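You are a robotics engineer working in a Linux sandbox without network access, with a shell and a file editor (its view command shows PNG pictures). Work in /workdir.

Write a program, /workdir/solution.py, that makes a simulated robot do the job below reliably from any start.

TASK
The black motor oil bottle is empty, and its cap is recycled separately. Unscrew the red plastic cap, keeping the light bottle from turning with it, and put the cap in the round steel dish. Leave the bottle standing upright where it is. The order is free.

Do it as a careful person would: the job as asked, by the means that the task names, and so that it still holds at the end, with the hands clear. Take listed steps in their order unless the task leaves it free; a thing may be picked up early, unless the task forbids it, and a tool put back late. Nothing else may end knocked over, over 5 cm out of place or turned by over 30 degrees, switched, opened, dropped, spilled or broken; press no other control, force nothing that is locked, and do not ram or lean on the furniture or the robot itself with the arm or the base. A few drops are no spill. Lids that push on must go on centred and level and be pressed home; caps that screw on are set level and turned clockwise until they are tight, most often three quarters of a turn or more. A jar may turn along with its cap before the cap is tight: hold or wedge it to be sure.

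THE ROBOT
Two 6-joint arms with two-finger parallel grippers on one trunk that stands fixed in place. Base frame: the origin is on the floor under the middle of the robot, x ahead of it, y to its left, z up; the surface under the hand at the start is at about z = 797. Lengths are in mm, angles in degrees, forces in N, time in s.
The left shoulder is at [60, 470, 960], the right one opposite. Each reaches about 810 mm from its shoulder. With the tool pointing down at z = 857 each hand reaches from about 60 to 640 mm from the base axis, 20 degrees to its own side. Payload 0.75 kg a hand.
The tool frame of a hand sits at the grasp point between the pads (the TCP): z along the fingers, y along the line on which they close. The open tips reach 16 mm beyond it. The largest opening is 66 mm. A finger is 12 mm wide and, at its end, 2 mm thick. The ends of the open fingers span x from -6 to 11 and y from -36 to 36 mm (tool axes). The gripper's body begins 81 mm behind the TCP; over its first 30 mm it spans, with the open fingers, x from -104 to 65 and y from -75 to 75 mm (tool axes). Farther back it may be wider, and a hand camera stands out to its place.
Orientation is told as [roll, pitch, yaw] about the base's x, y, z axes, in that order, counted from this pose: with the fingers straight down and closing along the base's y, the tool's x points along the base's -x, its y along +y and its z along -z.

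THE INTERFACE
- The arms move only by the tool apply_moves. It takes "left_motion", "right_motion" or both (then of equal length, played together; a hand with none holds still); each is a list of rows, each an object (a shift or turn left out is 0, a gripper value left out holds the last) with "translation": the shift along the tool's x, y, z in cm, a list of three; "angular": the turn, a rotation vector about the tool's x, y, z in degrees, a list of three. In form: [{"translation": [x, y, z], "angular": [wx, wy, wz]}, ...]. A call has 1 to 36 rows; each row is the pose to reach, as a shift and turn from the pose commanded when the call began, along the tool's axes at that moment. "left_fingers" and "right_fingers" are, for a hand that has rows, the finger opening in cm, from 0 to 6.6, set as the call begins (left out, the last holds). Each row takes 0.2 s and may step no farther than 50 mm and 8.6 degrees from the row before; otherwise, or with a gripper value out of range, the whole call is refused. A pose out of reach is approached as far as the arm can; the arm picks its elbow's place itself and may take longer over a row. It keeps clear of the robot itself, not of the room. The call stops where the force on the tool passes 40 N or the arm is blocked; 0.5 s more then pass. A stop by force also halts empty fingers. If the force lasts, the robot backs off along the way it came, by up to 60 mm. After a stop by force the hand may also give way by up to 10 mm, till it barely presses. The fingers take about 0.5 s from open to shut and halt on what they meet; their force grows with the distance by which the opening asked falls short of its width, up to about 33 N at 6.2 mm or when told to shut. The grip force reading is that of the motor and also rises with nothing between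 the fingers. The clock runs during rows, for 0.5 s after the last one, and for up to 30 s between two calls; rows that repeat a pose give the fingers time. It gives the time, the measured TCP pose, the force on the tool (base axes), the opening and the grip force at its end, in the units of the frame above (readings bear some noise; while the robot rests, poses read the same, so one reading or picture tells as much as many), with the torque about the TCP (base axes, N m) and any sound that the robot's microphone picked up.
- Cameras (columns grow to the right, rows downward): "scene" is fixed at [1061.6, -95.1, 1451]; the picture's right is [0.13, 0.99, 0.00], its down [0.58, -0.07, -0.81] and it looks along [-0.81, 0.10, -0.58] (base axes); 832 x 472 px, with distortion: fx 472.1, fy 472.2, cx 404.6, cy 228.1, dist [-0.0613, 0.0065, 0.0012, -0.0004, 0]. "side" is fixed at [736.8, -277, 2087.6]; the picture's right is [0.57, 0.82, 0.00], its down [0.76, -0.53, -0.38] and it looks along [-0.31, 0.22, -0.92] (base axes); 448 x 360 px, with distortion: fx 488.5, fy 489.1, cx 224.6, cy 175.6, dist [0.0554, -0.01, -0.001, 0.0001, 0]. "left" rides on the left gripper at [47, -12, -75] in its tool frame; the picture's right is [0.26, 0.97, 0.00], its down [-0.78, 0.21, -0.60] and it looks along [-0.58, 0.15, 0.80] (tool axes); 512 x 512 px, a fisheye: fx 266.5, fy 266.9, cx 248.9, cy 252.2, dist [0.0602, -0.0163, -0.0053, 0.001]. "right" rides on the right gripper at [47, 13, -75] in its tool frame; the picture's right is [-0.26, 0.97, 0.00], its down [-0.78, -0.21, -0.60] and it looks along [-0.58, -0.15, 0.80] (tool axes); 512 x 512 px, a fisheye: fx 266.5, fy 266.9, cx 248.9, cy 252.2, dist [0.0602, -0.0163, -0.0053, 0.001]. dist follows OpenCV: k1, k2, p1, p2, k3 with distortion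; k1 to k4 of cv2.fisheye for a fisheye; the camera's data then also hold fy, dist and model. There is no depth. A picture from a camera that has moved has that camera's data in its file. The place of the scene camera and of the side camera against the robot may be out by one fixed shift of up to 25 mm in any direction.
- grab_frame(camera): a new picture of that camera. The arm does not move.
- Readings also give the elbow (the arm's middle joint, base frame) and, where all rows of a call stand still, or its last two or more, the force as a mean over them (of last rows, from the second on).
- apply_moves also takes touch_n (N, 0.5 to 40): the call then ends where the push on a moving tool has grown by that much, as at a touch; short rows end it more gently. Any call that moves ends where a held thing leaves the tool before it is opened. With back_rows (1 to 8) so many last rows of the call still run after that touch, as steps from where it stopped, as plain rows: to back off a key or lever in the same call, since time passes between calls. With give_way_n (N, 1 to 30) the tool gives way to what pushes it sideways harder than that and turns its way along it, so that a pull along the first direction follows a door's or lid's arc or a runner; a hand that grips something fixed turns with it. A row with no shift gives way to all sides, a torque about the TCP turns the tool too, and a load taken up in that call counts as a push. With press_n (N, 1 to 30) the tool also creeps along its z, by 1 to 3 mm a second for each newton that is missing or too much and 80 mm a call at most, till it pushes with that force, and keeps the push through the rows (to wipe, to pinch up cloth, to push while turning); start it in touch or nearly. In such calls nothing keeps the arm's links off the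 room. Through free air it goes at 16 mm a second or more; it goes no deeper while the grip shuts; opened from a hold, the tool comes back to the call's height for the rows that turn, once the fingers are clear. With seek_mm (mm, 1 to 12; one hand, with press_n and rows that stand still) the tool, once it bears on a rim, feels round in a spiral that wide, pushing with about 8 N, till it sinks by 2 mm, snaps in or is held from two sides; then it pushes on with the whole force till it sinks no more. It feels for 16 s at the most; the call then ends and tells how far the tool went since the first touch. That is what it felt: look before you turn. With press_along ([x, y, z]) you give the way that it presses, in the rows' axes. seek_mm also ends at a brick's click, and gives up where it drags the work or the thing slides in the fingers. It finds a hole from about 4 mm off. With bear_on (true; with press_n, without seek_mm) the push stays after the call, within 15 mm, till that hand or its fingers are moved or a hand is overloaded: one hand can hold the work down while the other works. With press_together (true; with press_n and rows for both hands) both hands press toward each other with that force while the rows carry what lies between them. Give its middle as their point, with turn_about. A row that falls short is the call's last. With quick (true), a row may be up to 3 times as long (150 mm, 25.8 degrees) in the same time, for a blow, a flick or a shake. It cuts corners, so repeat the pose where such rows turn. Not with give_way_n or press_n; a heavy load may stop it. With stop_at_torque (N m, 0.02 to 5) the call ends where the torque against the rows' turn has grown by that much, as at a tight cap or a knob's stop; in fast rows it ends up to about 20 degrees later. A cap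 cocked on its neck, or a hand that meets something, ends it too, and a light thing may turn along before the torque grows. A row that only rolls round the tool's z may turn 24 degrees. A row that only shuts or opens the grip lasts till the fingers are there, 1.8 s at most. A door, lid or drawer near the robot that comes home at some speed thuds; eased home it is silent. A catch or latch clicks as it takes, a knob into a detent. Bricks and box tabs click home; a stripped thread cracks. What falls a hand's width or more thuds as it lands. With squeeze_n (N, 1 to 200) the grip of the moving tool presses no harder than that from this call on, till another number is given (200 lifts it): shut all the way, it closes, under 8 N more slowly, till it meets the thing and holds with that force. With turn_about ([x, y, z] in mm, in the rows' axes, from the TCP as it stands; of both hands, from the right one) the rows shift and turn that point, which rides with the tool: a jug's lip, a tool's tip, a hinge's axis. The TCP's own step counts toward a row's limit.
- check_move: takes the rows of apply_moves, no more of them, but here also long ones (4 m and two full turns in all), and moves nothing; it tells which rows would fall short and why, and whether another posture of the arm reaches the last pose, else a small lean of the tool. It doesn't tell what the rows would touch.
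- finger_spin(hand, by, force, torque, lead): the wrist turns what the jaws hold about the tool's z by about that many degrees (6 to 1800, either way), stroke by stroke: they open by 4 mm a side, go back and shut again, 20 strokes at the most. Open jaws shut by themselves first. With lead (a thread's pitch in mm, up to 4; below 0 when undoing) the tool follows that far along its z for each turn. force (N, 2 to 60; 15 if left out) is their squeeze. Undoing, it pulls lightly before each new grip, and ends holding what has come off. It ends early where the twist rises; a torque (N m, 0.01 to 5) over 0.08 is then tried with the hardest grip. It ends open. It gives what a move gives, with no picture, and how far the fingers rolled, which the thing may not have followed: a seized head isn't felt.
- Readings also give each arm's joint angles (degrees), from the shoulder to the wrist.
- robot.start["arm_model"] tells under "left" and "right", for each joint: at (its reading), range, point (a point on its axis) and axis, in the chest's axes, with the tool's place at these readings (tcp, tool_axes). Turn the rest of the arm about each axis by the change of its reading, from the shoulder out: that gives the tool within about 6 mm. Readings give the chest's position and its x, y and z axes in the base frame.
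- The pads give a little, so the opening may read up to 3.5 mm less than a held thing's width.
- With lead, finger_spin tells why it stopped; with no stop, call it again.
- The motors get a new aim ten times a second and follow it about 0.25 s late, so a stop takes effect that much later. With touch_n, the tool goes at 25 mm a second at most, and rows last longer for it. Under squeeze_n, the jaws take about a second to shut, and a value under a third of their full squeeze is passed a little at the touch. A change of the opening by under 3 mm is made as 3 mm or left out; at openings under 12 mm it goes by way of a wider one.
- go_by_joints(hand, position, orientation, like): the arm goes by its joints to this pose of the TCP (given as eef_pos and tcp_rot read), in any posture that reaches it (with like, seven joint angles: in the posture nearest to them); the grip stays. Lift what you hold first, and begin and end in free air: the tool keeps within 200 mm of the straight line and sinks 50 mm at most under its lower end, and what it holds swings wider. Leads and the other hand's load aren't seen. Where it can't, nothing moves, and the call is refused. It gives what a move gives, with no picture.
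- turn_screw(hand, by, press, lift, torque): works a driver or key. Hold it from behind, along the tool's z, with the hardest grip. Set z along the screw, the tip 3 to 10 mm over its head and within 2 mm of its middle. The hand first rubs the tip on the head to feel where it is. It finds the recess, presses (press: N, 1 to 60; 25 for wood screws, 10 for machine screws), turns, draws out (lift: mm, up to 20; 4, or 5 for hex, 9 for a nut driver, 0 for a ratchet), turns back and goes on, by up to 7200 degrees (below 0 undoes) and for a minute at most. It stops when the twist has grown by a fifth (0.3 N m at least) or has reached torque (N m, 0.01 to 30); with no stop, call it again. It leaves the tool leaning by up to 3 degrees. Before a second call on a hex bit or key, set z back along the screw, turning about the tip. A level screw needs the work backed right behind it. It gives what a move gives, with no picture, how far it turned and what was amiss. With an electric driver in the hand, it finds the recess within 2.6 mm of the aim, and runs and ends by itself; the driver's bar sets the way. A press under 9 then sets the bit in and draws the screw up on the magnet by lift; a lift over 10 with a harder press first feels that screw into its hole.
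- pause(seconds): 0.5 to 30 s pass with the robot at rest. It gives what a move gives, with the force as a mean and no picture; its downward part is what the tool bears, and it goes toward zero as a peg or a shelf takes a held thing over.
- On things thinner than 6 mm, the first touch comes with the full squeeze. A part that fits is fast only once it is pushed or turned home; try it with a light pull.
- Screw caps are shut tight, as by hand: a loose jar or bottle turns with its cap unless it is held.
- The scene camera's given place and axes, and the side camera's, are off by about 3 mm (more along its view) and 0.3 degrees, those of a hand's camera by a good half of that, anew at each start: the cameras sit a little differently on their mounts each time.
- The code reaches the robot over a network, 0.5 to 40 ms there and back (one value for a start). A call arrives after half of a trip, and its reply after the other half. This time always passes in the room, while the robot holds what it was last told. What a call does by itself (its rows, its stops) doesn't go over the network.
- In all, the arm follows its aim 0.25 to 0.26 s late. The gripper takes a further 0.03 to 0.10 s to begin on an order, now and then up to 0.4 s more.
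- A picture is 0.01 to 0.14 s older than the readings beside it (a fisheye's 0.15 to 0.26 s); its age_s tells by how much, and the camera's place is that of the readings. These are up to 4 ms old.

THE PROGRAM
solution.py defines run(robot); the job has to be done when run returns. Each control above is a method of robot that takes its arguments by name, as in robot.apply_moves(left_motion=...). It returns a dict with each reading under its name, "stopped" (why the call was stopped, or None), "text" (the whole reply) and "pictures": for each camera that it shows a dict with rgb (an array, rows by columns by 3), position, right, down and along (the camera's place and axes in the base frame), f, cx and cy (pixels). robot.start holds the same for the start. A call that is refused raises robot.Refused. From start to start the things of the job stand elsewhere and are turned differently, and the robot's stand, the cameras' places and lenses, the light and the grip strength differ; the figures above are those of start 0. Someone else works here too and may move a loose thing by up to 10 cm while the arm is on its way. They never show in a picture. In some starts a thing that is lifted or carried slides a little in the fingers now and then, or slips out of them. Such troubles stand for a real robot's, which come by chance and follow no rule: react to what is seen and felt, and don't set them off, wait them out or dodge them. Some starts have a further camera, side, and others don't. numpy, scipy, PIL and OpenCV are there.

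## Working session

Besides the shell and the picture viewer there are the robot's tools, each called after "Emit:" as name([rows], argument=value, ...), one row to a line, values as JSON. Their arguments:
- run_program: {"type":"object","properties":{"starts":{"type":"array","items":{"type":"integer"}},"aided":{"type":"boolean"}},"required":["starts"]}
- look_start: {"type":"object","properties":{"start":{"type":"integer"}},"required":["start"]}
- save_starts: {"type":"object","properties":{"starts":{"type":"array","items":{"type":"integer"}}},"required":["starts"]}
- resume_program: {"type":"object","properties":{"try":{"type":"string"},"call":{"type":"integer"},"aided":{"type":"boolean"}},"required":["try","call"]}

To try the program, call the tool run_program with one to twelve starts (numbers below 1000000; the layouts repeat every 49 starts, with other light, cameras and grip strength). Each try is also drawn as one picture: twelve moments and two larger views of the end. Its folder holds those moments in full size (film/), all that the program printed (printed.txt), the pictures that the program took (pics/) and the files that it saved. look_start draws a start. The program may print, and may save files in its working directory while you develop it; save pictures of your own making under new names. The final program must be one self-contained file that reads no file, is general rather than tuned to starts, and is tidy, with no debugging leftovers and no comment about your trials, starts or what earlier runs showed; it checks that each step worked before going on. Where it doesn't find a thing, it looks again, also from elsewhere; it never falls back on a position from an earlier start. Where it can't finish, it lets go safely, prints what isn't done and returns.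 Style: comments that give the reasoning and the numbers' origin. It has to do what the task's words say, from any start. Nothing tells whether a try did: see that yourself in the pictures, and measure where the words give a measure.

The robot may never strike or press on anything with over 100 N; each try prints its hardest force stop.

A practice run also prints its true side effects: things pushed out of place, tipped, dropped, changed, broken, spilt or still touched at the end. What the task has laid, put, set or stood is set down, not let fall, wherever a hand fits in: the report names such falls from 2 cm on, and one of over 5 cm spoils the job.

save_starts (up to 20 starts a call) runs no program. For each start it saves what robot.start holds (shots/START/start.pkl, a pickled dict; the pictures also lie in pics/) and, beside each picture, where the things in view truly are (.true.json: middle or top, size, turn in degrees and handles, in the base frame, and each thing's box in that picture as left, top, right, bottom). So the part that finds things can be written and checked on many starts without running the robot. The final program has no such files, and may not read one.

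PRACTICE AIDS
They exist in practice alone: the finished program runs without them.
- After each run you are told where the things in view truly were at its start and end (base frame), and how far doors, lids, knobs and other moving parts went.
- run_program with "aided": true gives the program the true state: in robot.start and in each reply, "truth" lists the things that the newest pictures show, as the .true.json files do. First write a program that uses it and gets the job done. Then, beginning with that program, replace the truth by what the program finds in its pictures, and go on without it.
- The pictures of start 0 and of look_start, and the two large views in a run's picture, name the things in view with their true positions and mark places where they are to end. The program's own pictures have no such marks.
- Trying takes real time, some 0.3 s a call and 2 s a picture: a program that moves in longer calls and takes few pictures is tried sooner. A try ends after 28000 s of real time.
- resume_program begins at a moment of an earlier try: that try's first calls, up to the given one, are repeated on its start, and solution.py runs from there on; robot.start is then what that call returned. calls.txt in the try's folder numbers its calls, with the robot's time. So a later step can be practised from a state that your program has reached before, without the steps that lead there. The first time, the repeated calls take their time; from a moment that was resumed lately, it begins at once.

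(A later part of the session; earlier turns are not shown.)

```bash
cd /workdir; wc -l src/*; head -150 runs/009_start0/printed.txt | cut -c1-190
```

```text
   86 src/a_head.py
  220 src/b_view.py
  142 src/c_find.py
  176 src/d_arm.py
  257 src/e_plan.py
  408 src/f_job.py
 1289 total
  t3 l travel at [ 287.2  408.7 1136.6] e [ 0.4 -0.5  0.7] [ 0.1 -0.2  0. ] F 14 q4 100 w 66.0 
  t5 r travel at [ 287.4 -408.  1136.3] e [0.6 1.2 0.4] [ 0.1 -0.2  0.3] F 14 q4 100 w 66.0 
      truth parked mot [384.0, 64.0, 908.0] y136.0 t0 | lid [384.0, 64.0, 1012.0] y136.0 t0 | ste [578.0, -24.0, 818.0] y-167.0 t0 |
GLANCE t5 on the bottle (array([ 370.2,   58.9, 1012. ]), '136') [566.3 -30.7 800. ] None
PLAN ('55', 'left', array([316.2,  75. , 104. ]), array([0., 0., 0.]), array([39.6, 79.6]), 40.0)
  t9 l travel at [ 287.2  139.6 1073. ] e [ 0.2  1.  -0. ] [0.2 0.3 0.1] F 6 q4 120 w 66.0 
   #0 find_bottle (array([ 383.2,   54.7, 1011.6]), 'yaw 135.8', 'tilt', array([1.2, 3.4]), 's 0.78 0.93 n 117', 'lev', array([ 384.6,   58.4, 1008.8]))
PLAN ('51', 'left', array([315.8,  75. , 104. ]), array([0., 0., 0.]), array([38.4, 78.4]), 40.0)
  t9 r travel at [ 287.  -409.  1135.5] e [ 0.2  0.2 -0.4] [ 0.1 -0.2  0.2] F 12 q4 100 w 66.0 
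  t13 l travel at [314.8 127.  925.3] e [ 0.1  0.6 -1.3] [ 0.1  0.3 -0.1] F 12 q4 145 w 66.0 
   #1 find_bottle (array([ 390.5,   68.7, 1008.2]), 'yaw -42.8', 'tilt', array([2.2, 1.7]), 's 0.72 0.68 n 87', 'lev', array([ 387.3,   66.2, 1009.3]))
  t14 l follow at [336.5 110.7 915.4] e [-1.9 -0.8 -0.2] [ 0.1 -0.2 -0.1] F 13 q4 139 w 66.0 
   #2 find_bottle (array([ 387.5,   71.1, 1007.2]), 'yaw -42.3', 'tilt', array([1.7, 2.6]), 's 0.63 0.59 n 70', 'lev', array([ 384.8,   66.9, 1006.8]))
  t17 l follow at [364.1  86.9 902.7] e [ 0.   1.1 -0.1] [0.  0.3 0.2] F 12 q4 132 w 66.0 
  t18 l fing0  at [365.2  86.7 902.7] e [ 1.1  0.9 -0.1] [-0.1  0.   0.2] F 10 q4 132 w 54.2 
      truth  mot [385.0, 64.0, 909.0] y135.0 t0 | lid [385.0, 64.0, 1013.0] y135.0 t0 | ste [578.0, -24.0, 818.0] y-167.0 t0 |
  t21 r travel at [ 374.1   10.6 1071. ] e [-0.9 -1.2  0.3] [-0.  -0.2 -0. ] F 19 q4 70 w 66.0 
   #3 find_bottle (array([ 384.4,   76.3, 1006.6]), 'yaw -47.5', 'tilt', array([1.9, 0.1]), 's 0.74 0.98 n 103', 'lev', array([ 386.6,   76.5, 1007.1]))
  t23 r follow at [ 384.1   57.  1034.8] e [1.6 0.7 1.2] [ 0.3 -0.1 -0.1] F 24 q4 60 w 66.0 
   #4 find_bottle (array([ 384.4,   67.7, 1010.1]), 'yaw -48.1', 'tilt', array([2.1, 0.4]), 's 0.83 0.97 n 85', 'lev', array([ 385.3,   67.9, 1010.2]))
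  t24 r follow at [ 383.4   66.9 1014.6] e [-1.7  0.3  0.8] [-0.1  0.3 -0.1] F 22 q4 59 w 66.0 
   #5 find_bottle (array([ 384.8,   67.3, 1009.7]), 'yaw -48.3', 'tilt', array([2.2, 0.4]), 's 0.85 0.98 n 90', 'lev', array([ 385. ,   67.3, 1009.8]))
  t27 r follow at [ 383.    66.9 1012.5] e [-1.   0.4 -0.8] [-0.1  0.   0.2] F 22 q4 59 w 66.0 
   #6 find_bottle (array([ 386.1,   67.2, 1011.1]), 'yaw -46.9', 'tilt', array([ 0.4, -1.4]), 's 0.88 0.93 n 105', 'lev', array([ 386.1,   67.2, 1011.1]))
  t28 r follow at [ 384.2   64.9 1014.9] e [-0.9 -1.5  0.3] [-0.3  0.2  0.2] F 25 q4 63 w 66.0 
  t30 r fing0  at [ 385.    64.3 1015. ] e [-0.1 -2.1  0.4] [0.  0.1 0.2] F 12 q4 63 w 38.2 
      truth  mot [386.0, 63.0, 909.0] y136.0 t0 | lid [386.0, 64.0, 1013.0] y136.0 t0 | ste [578.0, -24.0, 818.0] y-167.0 t0 |
  t32 r follow at [ 387.3   64.6 1014.1] e [ 2.5 -1.4  0.8] [ 0.2 -0.2 -0.4] F 23 q4 60 w 38.2 
  t34 r follow at [ 386.5   64.3 1015.1] e [  1.7  -1.7 -11.2] [-1.1 -0.   0.2] F 29 q4 58 w 38.2 
  t35 r follow at [ 388.    64.9 1014. ] e [ 3.2 -1.1  0.7] [ 0.  -0.1 -0. ] F 25 q4 59 w 38.2 
PULL False
  t37 r fing66 at [ 387.3   65.2 1014.1] e [ 2.5 -0.8  0.8] [ 0.1 -0.1 -0.1] F 21 q4 59 w 66.0 
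      truth  mot [388.0, 64.0, 909.0] y136.0 t0 | lid [388.0, 64.0, 1013.0] y176.0 t0 | ste [578.0, -24.0, 818.0] y-167.0 t0 |
   #7 find_bottle (array([ 386.7,   68. , 1010.4]), 'yaw -48.4', 'tilt', array([2.4, 0.5]), 's 0.81 0.98 n 84', 'lev', array([ 386.9,   68. , 1010.4]))
  t39 r follow at [ 387.    65.5 1013.4] e [ 1.9 -0.9 -1.2] [ 0.4 -0.1  0. ] F 22 q4 63 w 66.0 
   #8 find_bottle (array([ 388.1,   67.9, 1011.9]), 'yaw -45.8', 'tilt', array([ 0.7, -1.5]), 's 0.89 0.93 n 101', 'lev', array([ 388.1,   67.8, 1011.8]))
  t40 r follow at [ 387.1   67.5 1016.5] e [-0.   0.5  1.1] [ 0.5 -0.1 -0.3] F 23 q4 62 w 66.0 
  t42 r fing0  at [ 388.4   66.8 1016.7] e [ 1.3 -0.2  1.3] [ 0.  -0.  -0.2] F 23 q4 61 w 37.7 
      truth  mot [388.0, 64.0, 909.0] y136.0 t0 | lid [387.0, 65.0, 1013.0] y175.0 t0 | ste [578.0, -24.0, 818.0] y-167.0 t0 |
  t44 r follow at [ 387.    66.5 1015.9] e [ 0.4 -0.3  2. ] [ 0.3 -0.4 -0.1] F 23 q4 59 w 37.7 
  t46 r follow at [ 386.6   66.  1016.7] e [  0.   -0.8 -10.2] [-1.2  0.   0.4] F 28 q4 56 w 37.8 
  t47 r follow at [ 387.4   66.3 1015.7] e [ 0.8 -0.5  1.8] [ 0.1 -0.4 -0. ] F 27 q4 58 w 37.8 
PULL False
  t49 r fing66 at [ 387.5   66.7 1016.7] e [ 0.9 -0.1  2.8] [ 0.4 -0.2  0. ] F 8 q4 58 w 65.8 
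      truth  mot [388.0, 64.0, 909.0] y136.0 t0 | lid [387.0, 64.0, 1014.0] y-144.0 t0 | ste [578.0, -24.0, 818.0] y-167.0 t0 |
   #9 find_bottle (array([ 386.3,   67.5, 1011.1]), 'yaw -49.1', 'tilt', array([2.4, 0.8]), 's 0.82 0.98 n 87', 'lev', array([ 386.6,   67.5, 1011.1]))
  t52 r follow at [ 387.2   67.1 1017.7] e [0.1 0.1 2.3] [ 0.2 -0.3  0.3] F 23 q4 62 w 65.8 
   #10 find_bottle (array([ 387.8,   67.6, 1012.5]), 'yaw -45.2', 'tilt', array([ 0.7, -1.2]), 's 0.84 0.91 n 90', 'lev', array([ 387.9,   67.5, 1012.5]))
  t53 r follow at [ 386.5   66.8 1016.7] e [-0.3  0.1  0.7] [ 0.1 -0.  -0.1] F 23 q4 61 w 65.8 
  t54 r fing0  at [ 387.8   66.1 1016.9] e [ 1.  -0.6  0.9] [-0.1 -0.1 -0.3] F 22 q4 61 w 37.7 
      truth  mot [387.0, 64.0, 909.0] y136.0 t0 | lid [387.0, 64.0, 1014.0] y-144.0 t0 | ste [578.0, -24.0, 818.0] y-167.0 t0 |
  t57 r follow at [ 387.7   66.4 1016.2] e [1.4 0.1 1.6] [ 0.1 -0.4  0.4] F 24 q4 58 w 37.7 
  t58 r follow at [ 386.1   64.3 1020.5] e [-0.2 -2.  -7.1] [-1.  -0.3  0.9] F 31 q4 56 w 37.7 
  t60 r follow at [ 389.    65.9 1017. ] e [ 2.7 -0.4  2.4] [-0.1 -0.4 -0.3] F 25 q4 58 w 37.7 
PULL False
  t61 r fing66 at [ 388.6   66.2 1017.1] e [ 2.3 -0.1  2.5] [ 0.  -0.3 -0.2] F 21 q4 58 w 65.8 
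      truth  mot [388.0, 64.0, 909.0] y136.0 t0 | lid [389.0, 64.0, 1015.0] y-103.0 t0 | ste [578.0, -24.0, 818.0] y-167.0 t0 |
   #11 find_bottle (array([ 387.2,   66.9, 1012.1]), 'yaw -49.9', 'tilt', array([2.8, 0.6]), 's 0.79 0.98 n 86', 'lev', array([ 387.4,   67. , 1012. ]))
  t64 r follow at [ 386.9   67.7 1015. ] e [ 0.1  1.  -1. ] [ 0.2  0.  -0.1] F 23 q4 61 w 65.8 
   #12 find_bottle (array([ 388.5,   67.2, 1013.2]), 'yaw -44.1', 'tilt', array([ 1.1, -1.3]), 's 0.84 0.94 n 93', 'lev', array([ 388.6,   67.1, 1013.2]))
  t65 r follow at [ 385.9   66.6 1016.1] e [-1.7  0.3 -0.7] [-0.3  0.1 -0.1] F 9 q4 61 w 65.8 
  t67 r fing0  at [ 387.    65.7 1016.5] e [-0.6 -0.6 -0.3] [-0.5  0.3 -0. ] F 8 q4 61 w 38.3 
      truth  mot [387.0, 64.0, 909.0] y136.0 t0 | lid [387.0, 64.0, 1014.0] y-103.0 t0 | ste [578.0, -24.0, 818.0] y-167.0 t0 |
  t69 r follow at [ 387.7   64.1 1015.7] e [ 0.5 -1.6  0.1] [ 0.  -0.3  0.5] F 24 q4 58 w 38.3 
  t71 r follow at [ 387.5   64.3 1016.9] e [  0.3  -1.4 -11.7] [-1.3  0.   0.8] F 30 q4 56 w 38.3 
  t72 r follow at [ 388.3   64.8 1015.9] e [ 1.1 -0.9  0.3] [-0.5 -0.2  0. ] F 27 q4 57 w 38.3 
PULL False
  t74 r fing66 at [ 387.9   64.9 1015.5] e [ 0.7 -0.8 -0.1] [-0.3 -0.2 -0.1] F 20 q4 58 w 66.0 
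      truth  mot [388.0, 64.0, 909.0] y136.0 t0 | lid [388.0, 64.0, 1014.0] y-63.0 t0 | ste [578.0, -24.0, 818.0] y-167.0 t0 |
   #13 find_bottle (array([ 387.2,   67.1, 1012.2]), 'yaw -50.1', 'tilt', array([3.1, 0.6]), 's 0.77 0.98 n 81', 'lev', array([ 387.4,   67.1, 1012.2]))
  t76 r follow at [ 388.2   64.8 1017.6] e [ 0.6 -1.5  0.8] [ 0.1 -0.   0. ] F 24 q4 61 w 66.0 
   #14 find_bottle (array([ 388.3,   67. , 1013. ]), 'yaw -43.0', 'tilt', array([ 1.1, -1. ]), 's 0.76 0.93 n 86', 'lev', array([ 388.4,   66.9, 1012.9]))
  t77 r follow at [ 387.5   65.7 1018.2] e [ 0.1 -0.4  1.7] [ 0.1 -0.   0. ] F 16 q4 60 w 66.0 
  t79 r fing0  at [ 387.8   65.7 1018.3] e [ 0.4 -0.4  1.8] [-0.  -0.1  0. ] F 14 q4 60 w 37.6 
      truth  mot [387.0, 64.0, 909.0] y136.0 t0 | lid [387.0, 64.0, 1014.0] y-63.0 t0 | ste [578.0, -24.0, 818.0] y-167.0 t0 |
  t81 r follow at [ 387.5   65.2 1017.9] e [ 0.4 -0.7  2.1] [-0.1 -0.8  0.6] F 24 q4 58 w 37.6 
  t83 r follow at [ 387.7   65.2 1018.4] e [  0.6  -0.7 -10.4] [-1.1 -0.3  0.5] F 27 q4 56 w 37.6 
  t84 r follow at [ 387.5   64.1 1017.9] e [ 0.4 -1.8  2.1] [-0.2 -0.7  0.2] F 27 q4 58 w 37.6 
PULL False
  t86 r fing66 at [ 387.5   64.8 1016.2] e [ 0.4 -1.1  0.4] [ 0.2 -0.5 -0. ] F 25 q4 58 w 65.6 
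      truth  mot [387.0, 63.0, 909.0] y136.0 t0 | lid [387.0, 63.0, 1015.0] y-22.0 t0 | ste [578.0, -24.0, 818.0] y-167.0 t0 |
   #15 find_bottle (array([ 386.3,   65.8, 1012.5]), 'yaw -50.9', 'tilt', array([3.3, 0.5]), 's 0.76 0.97 n 77', 'lev', array([ 386.5,   65.9, 1012.5]))
  t88 r follow at [ 387.4   64.7 1016.7] e [-0.  -1.4  0.2] [-0.1 -0.   0. ] F 24 q4 61 w 65.6 
   #16 find_bottle (array([ 388. ,   66.2, 1013.7]), 'yaw -42.8', 'tilt', array([ 0.7, -0.9]), 's 0.76 0.92 n 86', 'lev', array([ 388. ,   66.1, 1013.7]))
  t90 r follow at [ 386.8   65.  1017.1] e [-0.2 -0.3 -0.1] [-0.2 -0.  -0.1] F 9 q4 61 w 65.6 
  t91 r fing0  at [ 387.1   65.1 1017.2] e [ 0.1 -0.2 -0. ] [-0.1 -0.1 -0. ] F 8 q4 61 w 38.3 
      truth  mot [387.0, 63.0, 909.0] y136.0 t0 | lid [387.0, 64.0, 1015.0] y-22.0 t0 | ste [578.0, -24.0, 818.0] y-167.0 t0 |
  t94 r follow at [ 387.3   64.4 1016.4] e [ 1.1 -0.2  0.4] [ 0.2 -1.4  0.7] F 22 q4 59 w 38.3 
  t95 r follow at [ 387.6   63.5 1017.1] e [  1.4  -1.1 -11.9] [-1.4 -0.5  0.6] F 27 q4 56 w 38.4 
  t96 r follow at [ 388.7   64.  1017.1] e [ 2.5 -0.6  1.1] [-0.1 -0.5  0.1] F 28 q4 58 w 38.4 
PULL False
  t98 r fing66 at [ 388.5   64.4 1014.8] e [ 2.3 -0.2 -1.2] [ 0.  -0.3 -0.2] F 27 q4 58 w 66.0 
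      truth  mot [387.0, 63.0, 909.0] y136.0 t1 | lid [388.0, 62.0, 1016.0] y18.0 t1 | ste [578.0, -24.0, 818.0] y-167.0 t0 |
   #17 find_bottle (array([ 387. ,   65.2, 1013.5]), 'yaw -51.3', 'tilt', array([3.9, 0.3]), 's 0.78 0.98 n 81', 'lev', array([ 387.1,   65.2, 1013.4]))
  t101 r follow at [ 387.2   63.9 1017.7] e [ 0.2 -1.4  0.5] [ 0.3 -0.  -0.2] F 19 q4 62 w 66.0 
   #18 find_bottle (array([ 388.9,   65.4, 1014.6]), 'yaw -41.9', 'tilt', array([ 1.1, -1. ]), 's 0.76 0.92 n 84', 'lev', array([ 388.9,   65.4, 1014.6]))
  t102 r follow at [ 387.1   65.1 1018.1] e [-0.8  0.5 -0.1] [-0.1 -0.  -0.1] F 23 q4 61 w 66.0 
  t104 r fing0  at [ 387.8   65.1 1017.9] e [-0.1  0.5 -0.3] [-0.2  0.1 -0. ] F 23 q4 60 w 37.7 
      truth  mot [387.0, 63.0, 909.0] y136.0 t0 | lid [387.0, 64.0, 1015.0] y19.0 t1 | ste [578.0, -24.0, 818.0] y-167.0 t0 |
  t106 r follow at [ 387.7   64.4 1017.8] e [0.8 0.4 0.8] [-0.2 -0.1 -0.2] F 24 q4 57 w 37.7 
  t107 r follow at [ 388.2   63.9 1029.6] e [ 1.3 -0.1 -0.4] [-0.2 -0.2 -0.2] F 13 q4 55 w 37.7 
  t109 r follow at [ 388.2   63.7 1037.3] e [ 1.3 -0.3 -3.7] [-0.1 -0.1 -0.1] F 9 q4 54 w 37.7 
PULL True
  t110 r follow at [ 387.1   64.4 1053.9] e [ 2.  -2.2  0.1] [-0.2 -0.2 -0.1] F 27 q4 50 w 37.7 
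  t112 r travel at [546.  -67.8 931.6] e [0.4 0.2 2.1] [ 0.1 -0.2  0.1] F 7 q4 70 w 37.6 
   #19 find_dish (array([581.1, -35.4, 774.1]), 'yaw -0.0', 'tilt', array([2.5, 0.4]), 's 0.72 0.00 n 75', 'lev', array([587.9, -34.4, 776. ]))
  t113 r travel at [554.5 -62.4 929.4] e [-0.5 -0.8 -0.1] [-0.   0.1  0.2] F 6 q4 70 w 37.6 
   #20 find_dish (array([580.7, -17.1, 803.1]), 'yaw 0.0', 'tilt', array([ 0.7, -1.5]), 's 0.63 0.00 n 70', 'lev', array([582.3, -20.4, 802.3]))
  t114 r travel at [549.4 -49.1 930.3] e [-0.6 -0.8  0.8] [ 0.  -0.1 -0.2] F 22 q4 69 w 37.6 
   #21 find_dish (array([575. , -13.9, 802.8]), 'yaw 0.0', 'tilt', array([ 0.1, -2.2]), 's 0.63 0.00 n 68', 'lev', array([575.1, -18.7, 801.6]))
SETDOWN [574.1 -19.6 816.1]
  t117 r follow at [568.3 -23.6 839.1] e [0.2 1.1 1. ] [-0.2 -0.2  0. ] F 20 q4 63 w 37.6 
  t119 r follow at [576.4 -17.3 831.2] e [ 2.3  2.3 15.1] [ 1.1 -0.9  0.2] F 27 q4 60 w 37.6 
Starting afresh: the hand met something on its way down.
GLANCE t119 None (array([ 384.8,   66.9, 1012. ]), '318') [566.8 -31.1 800. ] None
  t121 r fing0  at [576.7 -17.1 831.2] e [ 2.6  2.5 15.1] [ 1.1 -0.9  0.2] F 24 q4 60 w 37.6 
      truth  mot [386.0, 63.0, 909.0] y136.0 t0 | lid [577.0, -18.0, 824.0] y18.0 t6 | ste [578.0, -24.0, 818.0] y-167.0 t0 |
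  t125 r follow at [542.1 -47.5 930.6] e [-0.7 -0.9 -0.5] [0.  0.1 0.3] F 24 q4 72 w 37.6 
  t128 r travel at [ 287.5 -408.5 1135.4] e [ 0.7  0.7 -0.5] [-0.1 -0.1 -0. ] F 7 q4 100 w 37.6 
  t129 l follow at [365.2  86.1 902.8] e [1.1 0.3 2. ] [-0.3 -0.3  0.1] F 9 q4 132 w 54.1 
  t130 l fing66 at [365.1  86.4 901.1] e [1.  0.6 0.3] [-0.1  0.   0.2] F 5 q4 132 w 66.0 
      truth  mot [386.0, 63.0, 908.0] y136.0 t0 | lid [279.0, -411.0, 1127.0] y-10.0 t28 | ste [578.0, -24.0, 818.0] y-167.0 t0 |
  t133 l follow at [313.7 133.4 920.7] e [1.  0.8 1.3] [-0.2 -0.1  0.3] F 15 q4 146 w 66.0 
RELEASED True
      truth  mot [386.0, 63.0, 908.0] y136.0 t0 | lid [279.0, -411.0, 1127.0] y-10.0 t28 | ste [578.0, -24.0, 818.0] y-167.0 t0 |
  t139 l travel at [ 286.   409.4 1136.3] e [-0.8  0.2  0.4] [-0.1 -0.3 -0.2] F 13 q4 100 w 66.0 
      truth parked mot [386.0, 63.0, 908.0] y136.0 t0 | lid [279.0, -411.0, 1128.0] y-10.0 t28 | ste [578.0, -24.0, 818.0] y-167.0 t0 |
GLANCE t139 None (array([ 384.8,   66.9, 1012. ]), '318') [566.4 -30.6 800. ] None
  t142 r travel at [532.8 -59.1 930.2] e [-1.4 -0.5  0.7] [-0.3  0.4  0.1] F 19 q4 75 w 37.6 
   #23 find_dish None
GLANCE t142 None (array([ 384.8,   66.9, 1012. ]), '318') [566.4 -30.5 800. ] None
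Starting afresh: the hand does not see the dish.
GLANCE t142 None (array([ 384.8,   66.9, 1012. ]), '318') [566.5 -30.6 800. ] None
  t142 l travel at [ 286.1  409.6 1137.3] e [-0.7  0.4  1.4] [-0.1 -0.3 -0.1] F 9 q4 100 w 66.0 
  t145 r fing0  at [533.6 -58.3 930.8] e [-0.6  0.3  1.3] [-0.1  0.2  0.2] F 16 q4 75 w 37.6 
      truth  mot [386.0, 63.0, 908.0] y136.0 t0 | lid [534.0, -59.0, 919.0] y18.0 t7 | ste [578.0, -24.0, 818.0] y-167.0 t0 |
  t148 r travel at [ 287.1 -408.9 1134.9] e [ 0.3  0.3 -1. ] [-0.1 -0.1 -0. ] F 8 q4 100 w 37.6 
      truth parked mot [386.0, 63.0, 908.0] y136.0 t0 | lid [279.0, -411.0, 1125.0] y-10.0 t28 | ste [578.0, -24.0, 818.0] y-167.0 t0 |
GLANCE t148 None (array([ 384.8,   66.9, 1012. ]), '318') [566.4 -30.6 800. ] None
  t151 r travel at [532.9 -59.9 929.9] e [-1.3 -1.3  0.4] [-0.4  0.1  0.1] F 18 q4 75 w 37.6 
   #24 find_dish (array([581.7,  -7.2, 797.3]), 'yaw 0.0', 'tilt', array([ 0.4, -1.8]), 's 0.52 0.00 n 58', 'lev', array([582.8, -11.5, 796. ]))
  t152 r travel at [542.6 -47.  929.9] e [-0.5 -0.8  0.4] [ 0.1  0.1 -0. ] F 21 q4 70 w 37.6 
   #25 find_dish (array([578.2, -15.6, 800.4]), 'yaw 0.0', 'tilt', array([ 1.6, -1.5]), 's 0.64 0.00 n 71', 'lev', array([581.7, -18.9, 800.6]))
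SETDOWN [573.2 -26.4 815.1]
  t155 r follow at [565.5 -31.3 837.9] e [-1.8  0.3  0.8] [-0.1  0.  -0.1] F 21 q4 64 w 37.6 
  t157 r follow at [577.7 -22.2 835.4] e [ 4.5  4.2 20.3] [ 1.3 -1.3 -0.1] F 29 q4 60 w 37.6 
Starting afresh: the hand met something on its way down.
GLANCE t157 None (array([ 384.8,   66.9, 1012. ]), '318') [566.8 -31.1 800. ] None
  t157 l travel at [ 286.9  409.9 1138.4] e [0.1 0.7 2.5] [-0.1 -0.4 -0. ] F 5 q4 100 w 66.0 
  t158 r fing0  at [578.1 -21.9 835.3] e [ 4.9  4.5 20.2] [ 1.4 -1.3 -0.2] F 26 q4 60 w 37.6 
```

View /workdir/runs/009_start0/film.png

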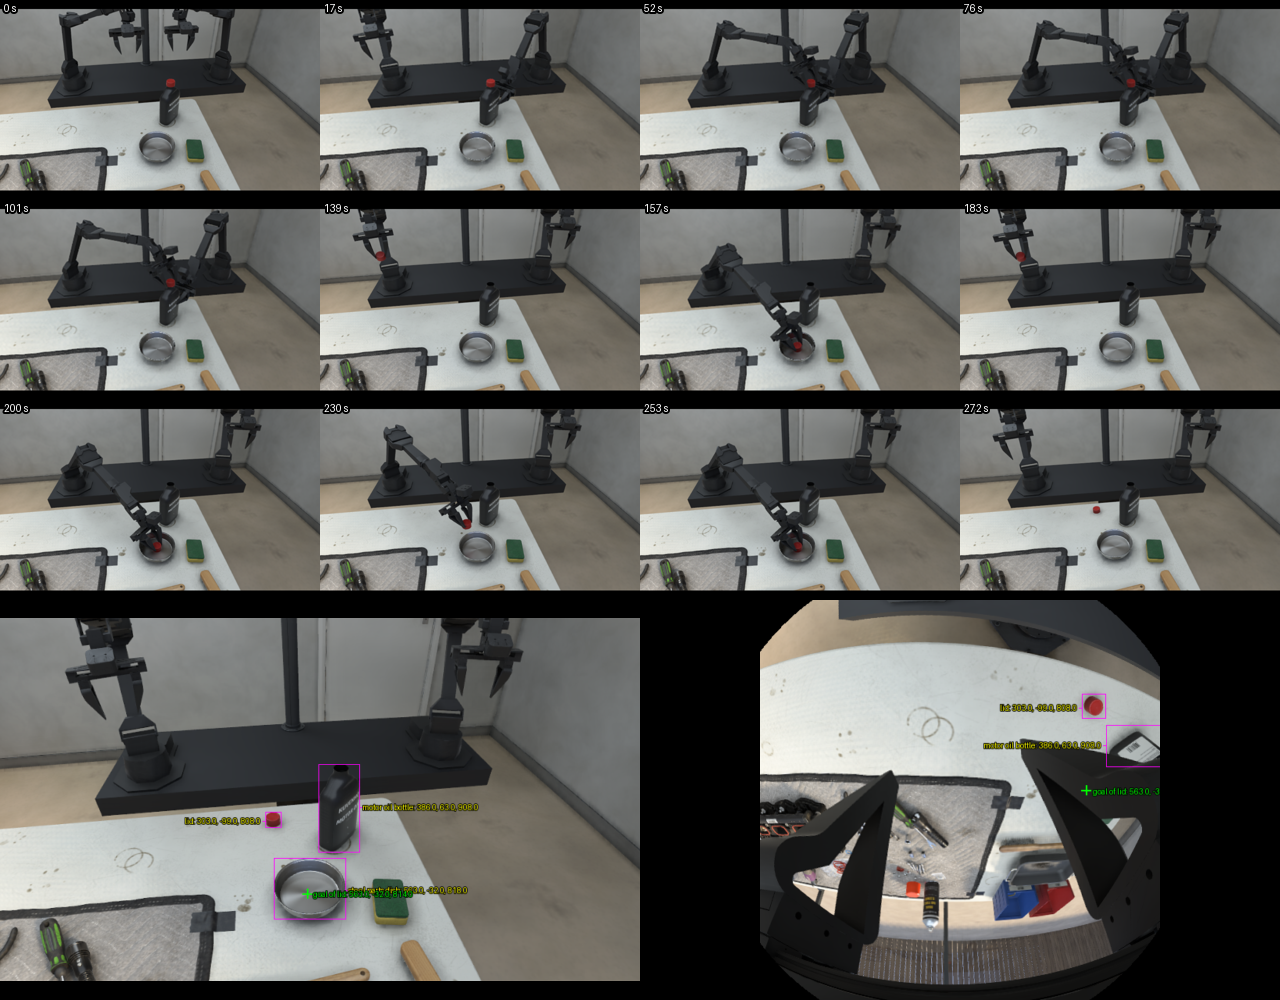

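```bash
cd /workdir; ls; ls runs; cat dev/mk.sh; wc -l src/*; cat src/a_head.py src/b_view.py
```

```text
dev
pics
runs
shots
solution.py
src
start0
003_start0
004_start0
004_start8
005_start14
005_start2
005_start7
006_start0
007_start0
008_start28
008_start3
009_start0
#!/bin/bash
cd /workdir; cat src/[a-f]_*.py > solution.py
for f in "$@"; do cat dev/$f.py >> solution.py; done
python -c "import ast;ast.parse(open('solution.py').read())"; wc -l solution.py
   86 src/a_head.py
  220 src/b_view.py
  142 src/c_find.py
  176 src/d_arm.py
  257 src/e_plan.py
  408 src/f_job.py
 1289 total
"""Unscrew the red cap of the oil bottle and put it in the steel dish.

One hand holds the bottle across its thin side where it stands. The other grips the cap
from aslant and swings round the cap's axis, stroke by stroke, with a light pull after each
stroke to feel whether the cap is off. The cap is then set down in the dish.

Units: mm, degrees, N. A pose is a pair (position, rotation matrix) in the base frame.
"""
import itertools
from collections import namedtuple

import cv2
import numpy as np
from scipy.spatial.transform import Rotation

# ----------------------------------------------------------------------------------------
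# Geometry
# ----------------------------------------------------------------------------------------

UP = np.array([0.0, 0.0, 1.0])
TOOL_DOWN = np.diag([-1.0, 1.0, -1.0])  # the tool's axes at roll = pitch = yaw = 0


class Trouble(Exception):
    """A step did not work; the message says what was seen or felt."""


def turn(vector):
    """Rotation matrices for rotation vectors in degrees."""
    return Rotation.from_rotvec(np.array(vector, float), degrees=True).as_matrix()


def turn_of(matrix):
    return Rotation.from_matrix(matrix).as_rotvec(degrees=True)


def about(axis, angle):
    """Rotation matrices about the base's x, y or z (axis 0, 1 or 2)."""
    i, j = (axis + 1) % 3, (axis + 2) % 3
    matrix = np.zeros(np.shape(angle) + (3, 3))
    matrix[..., axis, axis] = 1
    matrix[..., i, i] = matrix[..., j, j] = np.cos(np.radians(angle))
    matrix[..., j, i] = np.sin(np.radians(angle))
    matrix[..., i, j] = -matrix[..., j, i]
    return matrix


def heading(azimuth):
    return about(2, azimuth)[..., 0]


def azimuth_of(vector):
    return np.degrees(np.arctan2(vector[..., 1], vector[..., 0]))


def aim(azimuth, lean):
    """The tool pointing towards `azimuth`, `lean` from straight down, closing level."""
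    return about(2, azimuth) @ about(1, -np.asarray(lean, float)) @ TOOL_DOWN


def wrap(angle, period=360.0):
    return (angle + period / 2) % period - period / 2


def length(vector):
    return np.linalg.norm(vector, axis=-1)


def unit(vector):
    return vector / (length(vector)[..., None] + 1e-12)


def at_height(point, z):
    return np.array([point[0], point[1], z], float)




def box_distance(points, middle, half_size):
    return length(np.maximum(np.abs(points - middle) - half_size, 0))


def between(start, end, part):
    """The pose that lies this part of the way from `start` to `end`."""
    return (start[0] + part * (end[0] - start[0]),
            turn(part * turn_of(end[1] @ start[1].T)) @ start[1])
# ----------------------------------------------------------------------------------------
# Pictures and outlines
# ----------------------------------------------------------------------------------------

class View:
    """One picture with its camera model and the two channels that the fits work on."""

    def __init__(self, picture):
        self.eye = np.array(picture["position"], float)
        self.axes = np.array([picture["right"], picture["down"], picture["along"]], float)
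        self.focal = np.array([picture["f"], picture.get("fy", picture["f"])], float)
        self.centre = np.array([picture["cx"], picture["cy"]], float)
        self.dist = np.array(picture.get("dist", np.zeros(5)), float)
        self.fisheye = picture.get("model") == "fisheye"
        rgb = cv2.GaussianBlur(np.asarray(picture["rgb"])[..., :3].astype(np.float32), (0, 0), 0.7)
        # Room and table are mostly grey, so the bright pixels give the colour cast.
        grey = rgb.mean(axis=2)
        cast = np.median(rgb[grey >= np.percentile(grey, 60)], axis=0)
        self.rgb = (rgb * (cast.mean() / cast)).astype(np.float32)
        red, green, blue = self.rgb.transpose(2, 0, 1)
        self.grey = grey
        self.red = red - green
        # This ratio does not depend on the light; orange and wood lose by their yellow part.
        self.redness = (red - green - np.abs(green - blue)) / (red + green + 20)
        self.free = np.ones(grey.shape, np.uint8)  # 0 where the hand hides the room

    def project(self, points):
        x, y, z = np.moveaxis((np.asarray(points) - self.eye) @ self.axes.T, -1, 0)
        k = self.dist
        if self.fisheye:
            r = np.hypot(x, y) + 1e-9
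            t = np.minimum(np.arctan2(r, z), 1.5)
            scale = t * (1 + k[0] * t**2 + k[1] * t**4 + k[2] * t**6 + k[3] * t**8) / r
            u, v = x * scale, y * scale
        else:
            x, y = x / np.maximum(z, 1), y / np.maximum(z, 1)
            r2 = np.minimum(x * x + y * y, 2.0)  # the polynomial folds back far outside
            scale = 1 + k[0] * r2 + k[1] * r2**2 + k[4] * r2**3
            u = x * scale + 2 * k[2] * x * y + k[3] * (r2 + 2 * x * x)
            v = y * scale + k[2] * (r2 + 2 * y * y) + 2 * k[3] * x * y
        return np.stack([u, v], axis=-1) * self.focal + self.centre

    def ray(self, pixel):
        undistort = cv2.fisheye.undistortPoints if self.fisheye else cv2.undistortPoints
        flat = ((np.asarray(pixel, float) - self.centre) / self.focal).reshape(1, 1, 2)
        ray = np.append(undistort(flat, np.eye(3), self.dist)[0, 0], 1) @ self.axes
        return ray / length(ray)

    def sample(self, channel, pixels):
        if not pixels.size:
            return np.zeros(pixels.shape[:-1])
        pixels = np.clip(pixels, -1e4, 1e4).astype(np.float32)
        return cv2.remap(channel, pixels[..., 0], pixels[..., 1], cv2.INTER_LINEAR)

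    def sees(self, pixels):
        return self.sample(self.free, pixels) > 0

    def hide(self, points):
        """Marks the hull of these points, and 6 pixels round it, as hidden."""
        hull = cv2.convexHull(self.project(points).astype(np.int32))
        cv2.fillConvexPoly(self.free, hull, 0)
        cv2.polylines(self.free, [hull], True, 0, 12)

    def pixels_per_mm(self, point):
        return self.focal[0] / length(point - self.eye)


class Shape:
    """A body lofted from level rings (z, half length, half width, superellipse exponent)."""

    def __init__(self, rings, step):
        self.rings = rings = np.array(rings, float)
        along = np.append(0, np.cumsum(length(np.diff(rings[:, :2], axis=0))))
        levels = np.union1d(along, np.arange(step / 2, along[-1], step))
        z, a, b, n = (np.interp(levels, along, column)[:, None] for column in rings.T)
        t = np.linspace(0, 2 * np.pi, 64, endpoint=False)
        r = (np.abs(np.cos(t)) ** n + np.abs(np.sin(t)) ** n) ** (-1 / n)
        self.points = p = np.stack([a * r * np.cos(t), b * r * np.sin(t), z + 0 * t], axis=-1)
        normals = np.cross(np.roll(p, -1, axis=1) - np.roll(p, 1, axis=1), np.gradient(p, axis=0))
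        normals[0], normals[-1] = -UP, UP
        self.normals = normals / length(normals)[..., None]

    def contains(self, points, inset):
        x, y, z = np.moveaxis(points, -1, 0)
        a, b, n = (np.interp(z, self.rings[:, 0], column) for column in self.rings.T[1:])
        level = np.abs(x / (a - inset)) ** n + np.abs(y / (b - inset)) ** n
        return (level < 1) & (z > self.rings[0, 0] + inset) & (z < self.rings[-1, 0] - inset)

    def outline(self, eye):
        """Points and normals where the surface turns away from the eye."""
        both = np.concatenate([self.points, self.normals], axis=-1)
        facing = np.sum((self.points - eye) * self.normals, axis=-1)
        found = []
        for p, q, f, g in ((both, np.roll(both, 1, axis=1), facing, np.roll(facing, 1, axis=1)),
                           (both[1:], both[:-1], facing[1:], facing[:-1])):
            cut = f * g < 0
            found.append(p[cut] + (q[cut] - p[cut]) * (f[cut] / (f[cut] - g[cut]))[:, None])
        found = np.concatenate(found)
        return found[:, :3], found[:, 3:]


# The things, measured in pictures. Bottle and cap share an origin in the middle of the shut
# cap; x runs along the bottle's long side.
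TABLE_Z = 797.0
CAP_RADIUS, CAP_HALF_HEIGHT = 20.0, 11.0
CAP_Z = TABLE_Z + 215.0
DISH_RADIUS, DISH_DEPTH, DISH_FLOOR_Z = 74.0, 38.0, TABLE_Z + 3.0
WALL_FOOT = (64.0, 7.0)  # radius and height at which the dish's bright floor ends
CAP = Shape([(-11.3, 19, 19, 2), (-10.8, 19.4, 19.4, 2), (9.8, 19.4, 19.4, 2), (11.3, 18, 18, 2)], 3)
BOTTLE = Shape([(-215, 55, 25, 4.7), (-212, 57.5, 26.5, 4.7), (-205, 58.5, 27.4, 4.7),
                (-70, 58.5, 27.4, 4.7), (-62, 57, 27, 4.3), (-54, 52, 25, 4.2), (-46, 43.2, 23, 3.8),
                (-38, 34.5, 22, 3.6), (-30, 26, 21.6, 2.9), (-22, 19.2, 19, 2),
                (-14, 15.6, 15.6, 2), (8, 15.6, 15.6, 2)], 5)


def outline_of(*shapes):
    """An edge model: for an eye in the thing's own frame it gives the edge points in sight,
    the directions from their dark or red side to the other, and which lie on the cap."""

    def model(eye):
        found = []
        for shape in shapes:
            points, normals = shape.outline(eye)
            # The cap shows against the bottle, but the bottle does not show against itself.
            steps = np.arange(4 if shape is CAP else -160, 160, 4.0)
            probes = points[:, None] + steps[:, None] * unit(eye - points)[:, None]
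            keep = np.ones(len(points), bool)
            for other in shapes:
                if not (shape is CAP and other is CAP):
                    inset = 0.7 if other is shape else 0 if shape is CAP else -2
                    keep &= ~other.contains(probes, inset).any(axis=1)
            # One point for every 4 mm keeps finely meshed corners from outweighing the rest.
            index = np.flatnonzero(keep)
            index = index[np.unique(np.floor(points[index] / 4), axis=0, return_index=True)[1]]
            found.append((points[index], normals[index], np.full(len(index), shape is CAP)))
        return [np.concatenate(part) for part in zip(*found)]

    return model


SHUT_BOTTLE, OPEN_BOTTLE, LOOSE_CAP = outline_of(BOTTLE, CAP), outline_of(BOTTLE), outline_of(CAP)


def dish_edges(eye):
    """The dish's edge model, about the middle of its floor. Its wall shows darker than both
    the table and the floor: where it is in sight, its top and its foot give an edge each."""
    radial = heading(np.arange(0, 360, 5.0))
    rim, foot = DISH_RADIUS * radial + DISH_DEPTH * UP, WALL_FOOT[0] * radial + WALL_FOOT[1] * UP
    way_out = foot + (eye - foot) * (DISH_DEPTH - WALL_FOOT[1]) / max(eye[2] - WALL_FOOT[1], 1)
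    clear = DISH_RADIUS - length(way_out[:, :2])
    seen, hidden = clear > 3, clear < -3  # a hidden foot: the near rim cuts the floor off
    parts = (rim, seen, 1), (foot, seen, -1), (rim, hidden, -1)
    points = np.concatenate([ring[part] for ring, part, _ in parts])
    tangents = np.concatenate([sign * np.cross(UP, radial[part]) for _, part, sign in parts])
    return points, unit(np.cross(tangents, eye - points)), np.zeros(len(points), bool)


def find_edges(view, pose, model, reach):
    """Looks up to `reach` pixels to both sides of the outline for the step from black or
    from red to the background. Gives the outline points that are in view, their outward
    directions in the picture, the edges' pixels and their strengths (0 to 1)."""
    points, normals, on_cap = model((view.eye - pose[0]) @ pose[1])
    pixels = view.project(pose[0] + points @ pose[1].T)
    outward = unit(view.project(pose[0] + (points + 0.5 * normals) @ pose[1].T) - pixels)
    offsets = np.arange(-reach - 2, reach + 2.1, 0.5)
    lines = pixels[:, None] + offsets[:, None] * outward[:, None]
    # Blur spreads an edge over some 5 pixels, so a full edge is one that changes within 2
    # pixels by 30 % of the cap's red or by 20 % of the brightness around it.
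    red, grey = view.sample(view.red, lines), view.sample(view.grey, lines)
    cap_red = max(np.percentile(red[on_cap], 75), 20) if on_cap.any() else 20
    profile = np.where(on_cap[:, None], red / (0.3 * cap_red),
                       -grey / (0.2 * (grey.mean(axis=1, keepdims=True) + 15)))
    step, offsets = profile[:, :-4] - profile[:, 4:], offsets[2:-2]
    peak = np.zeros_like(step, bool)
    peak[:, 1:-1] = (step[:, 1:-1] >= step[:, :-2]) & (step[:, 1:-1] > step[:, 2:])
    merit = peak * np.tanh(step / 2) * np.exp(-0.5 * (offsets / reach) ** 2)
    best = np.clip(merit.argmax(axis=1), 1, len(offsets) - 2)
    row = np.arange(len(best))
    before, here, after = (step[row, best + i] for i in (-1, 0, 1))
    vertex = np.clip(0.25 * (after - before) / np.maximum(2 * here - before - after, 1e-6), -1, 1)
    edges = pixels + (offsets[best] + vertex)[:, None] * outward
    strength = peak[row, best] * np.clip(1.25 * here - 0.25, 0, 1)
    seen = view.sees(lines[:, [0, lines.shape[1] // 2, -1]]).all(axis=1)
    return points[seen], outward[seen], edges[seen], strength[seen], on_cap[seen]


class Fit:
    """Fits the pose of an edge model to the edges in one view, starting from `guess`, which is
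    good to `doubt` (three mm values, three degree values about the base's axes).

    pose: the result. support: the number of outline points that lie on an edge; share:
    their part of the outline in view; cap_share: the same for the cap alone."""

    def __init__(self, view, model, guess, doubt, reaches=(8, 5, 3, 2)):
        def moved(change):
            return guess[0] + change[:3], turn(change[3:]) @ guess[1]

        def misfit(change):
            position, rotation = moved(change)
            return np.sum((view.project(position + points @ rotation.T) - edges) * outward, axis=1)

        prior = np.diag(1 / np.square(doubt))
        change = np.zeros(6)
        for reach in reaches:
            points, outward, edges, strength, on_cap = find_edges(view, moved(change), model, reach)
            for _ in range(3):
                error = misfit(change)
                slope = np.stack([misfit(change + d) - error for d in np.eye(6) * 0.05], 1) / 0.05
                # Cauchy weights drop foreign edges. Neighbouring points share their errors,
                # so each counts as good to 2 pixels only; the cap's edge is the cleaner one.
                weight = strength * (1 + on_cap) / (1 + (2.5 * error / reach) ** 2) / 2.0**2
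                normal = slope.T @ (weight[:, None] * slope) + prior
                change -= np.linalg.solve(normal, slope.T @ (weight * error) + prior @ change)
        self.pose = moved(change)
        self.doubt = np.sqrt(np.diag(np.linalg.inv(normal)))
        slack = max(1.0, 0.7 * view.pixels_per_mm(self.pose[0]))
        hits = strength * np.exp(-0.5 * (misfit(change) / slack) ** 2)
        self.support = hits.sum()
        self.share = self.support / max(len(hits), 20)
        self.cap_share = hits[on_cap].sum() / max(on_cap.sum(), 10)
```

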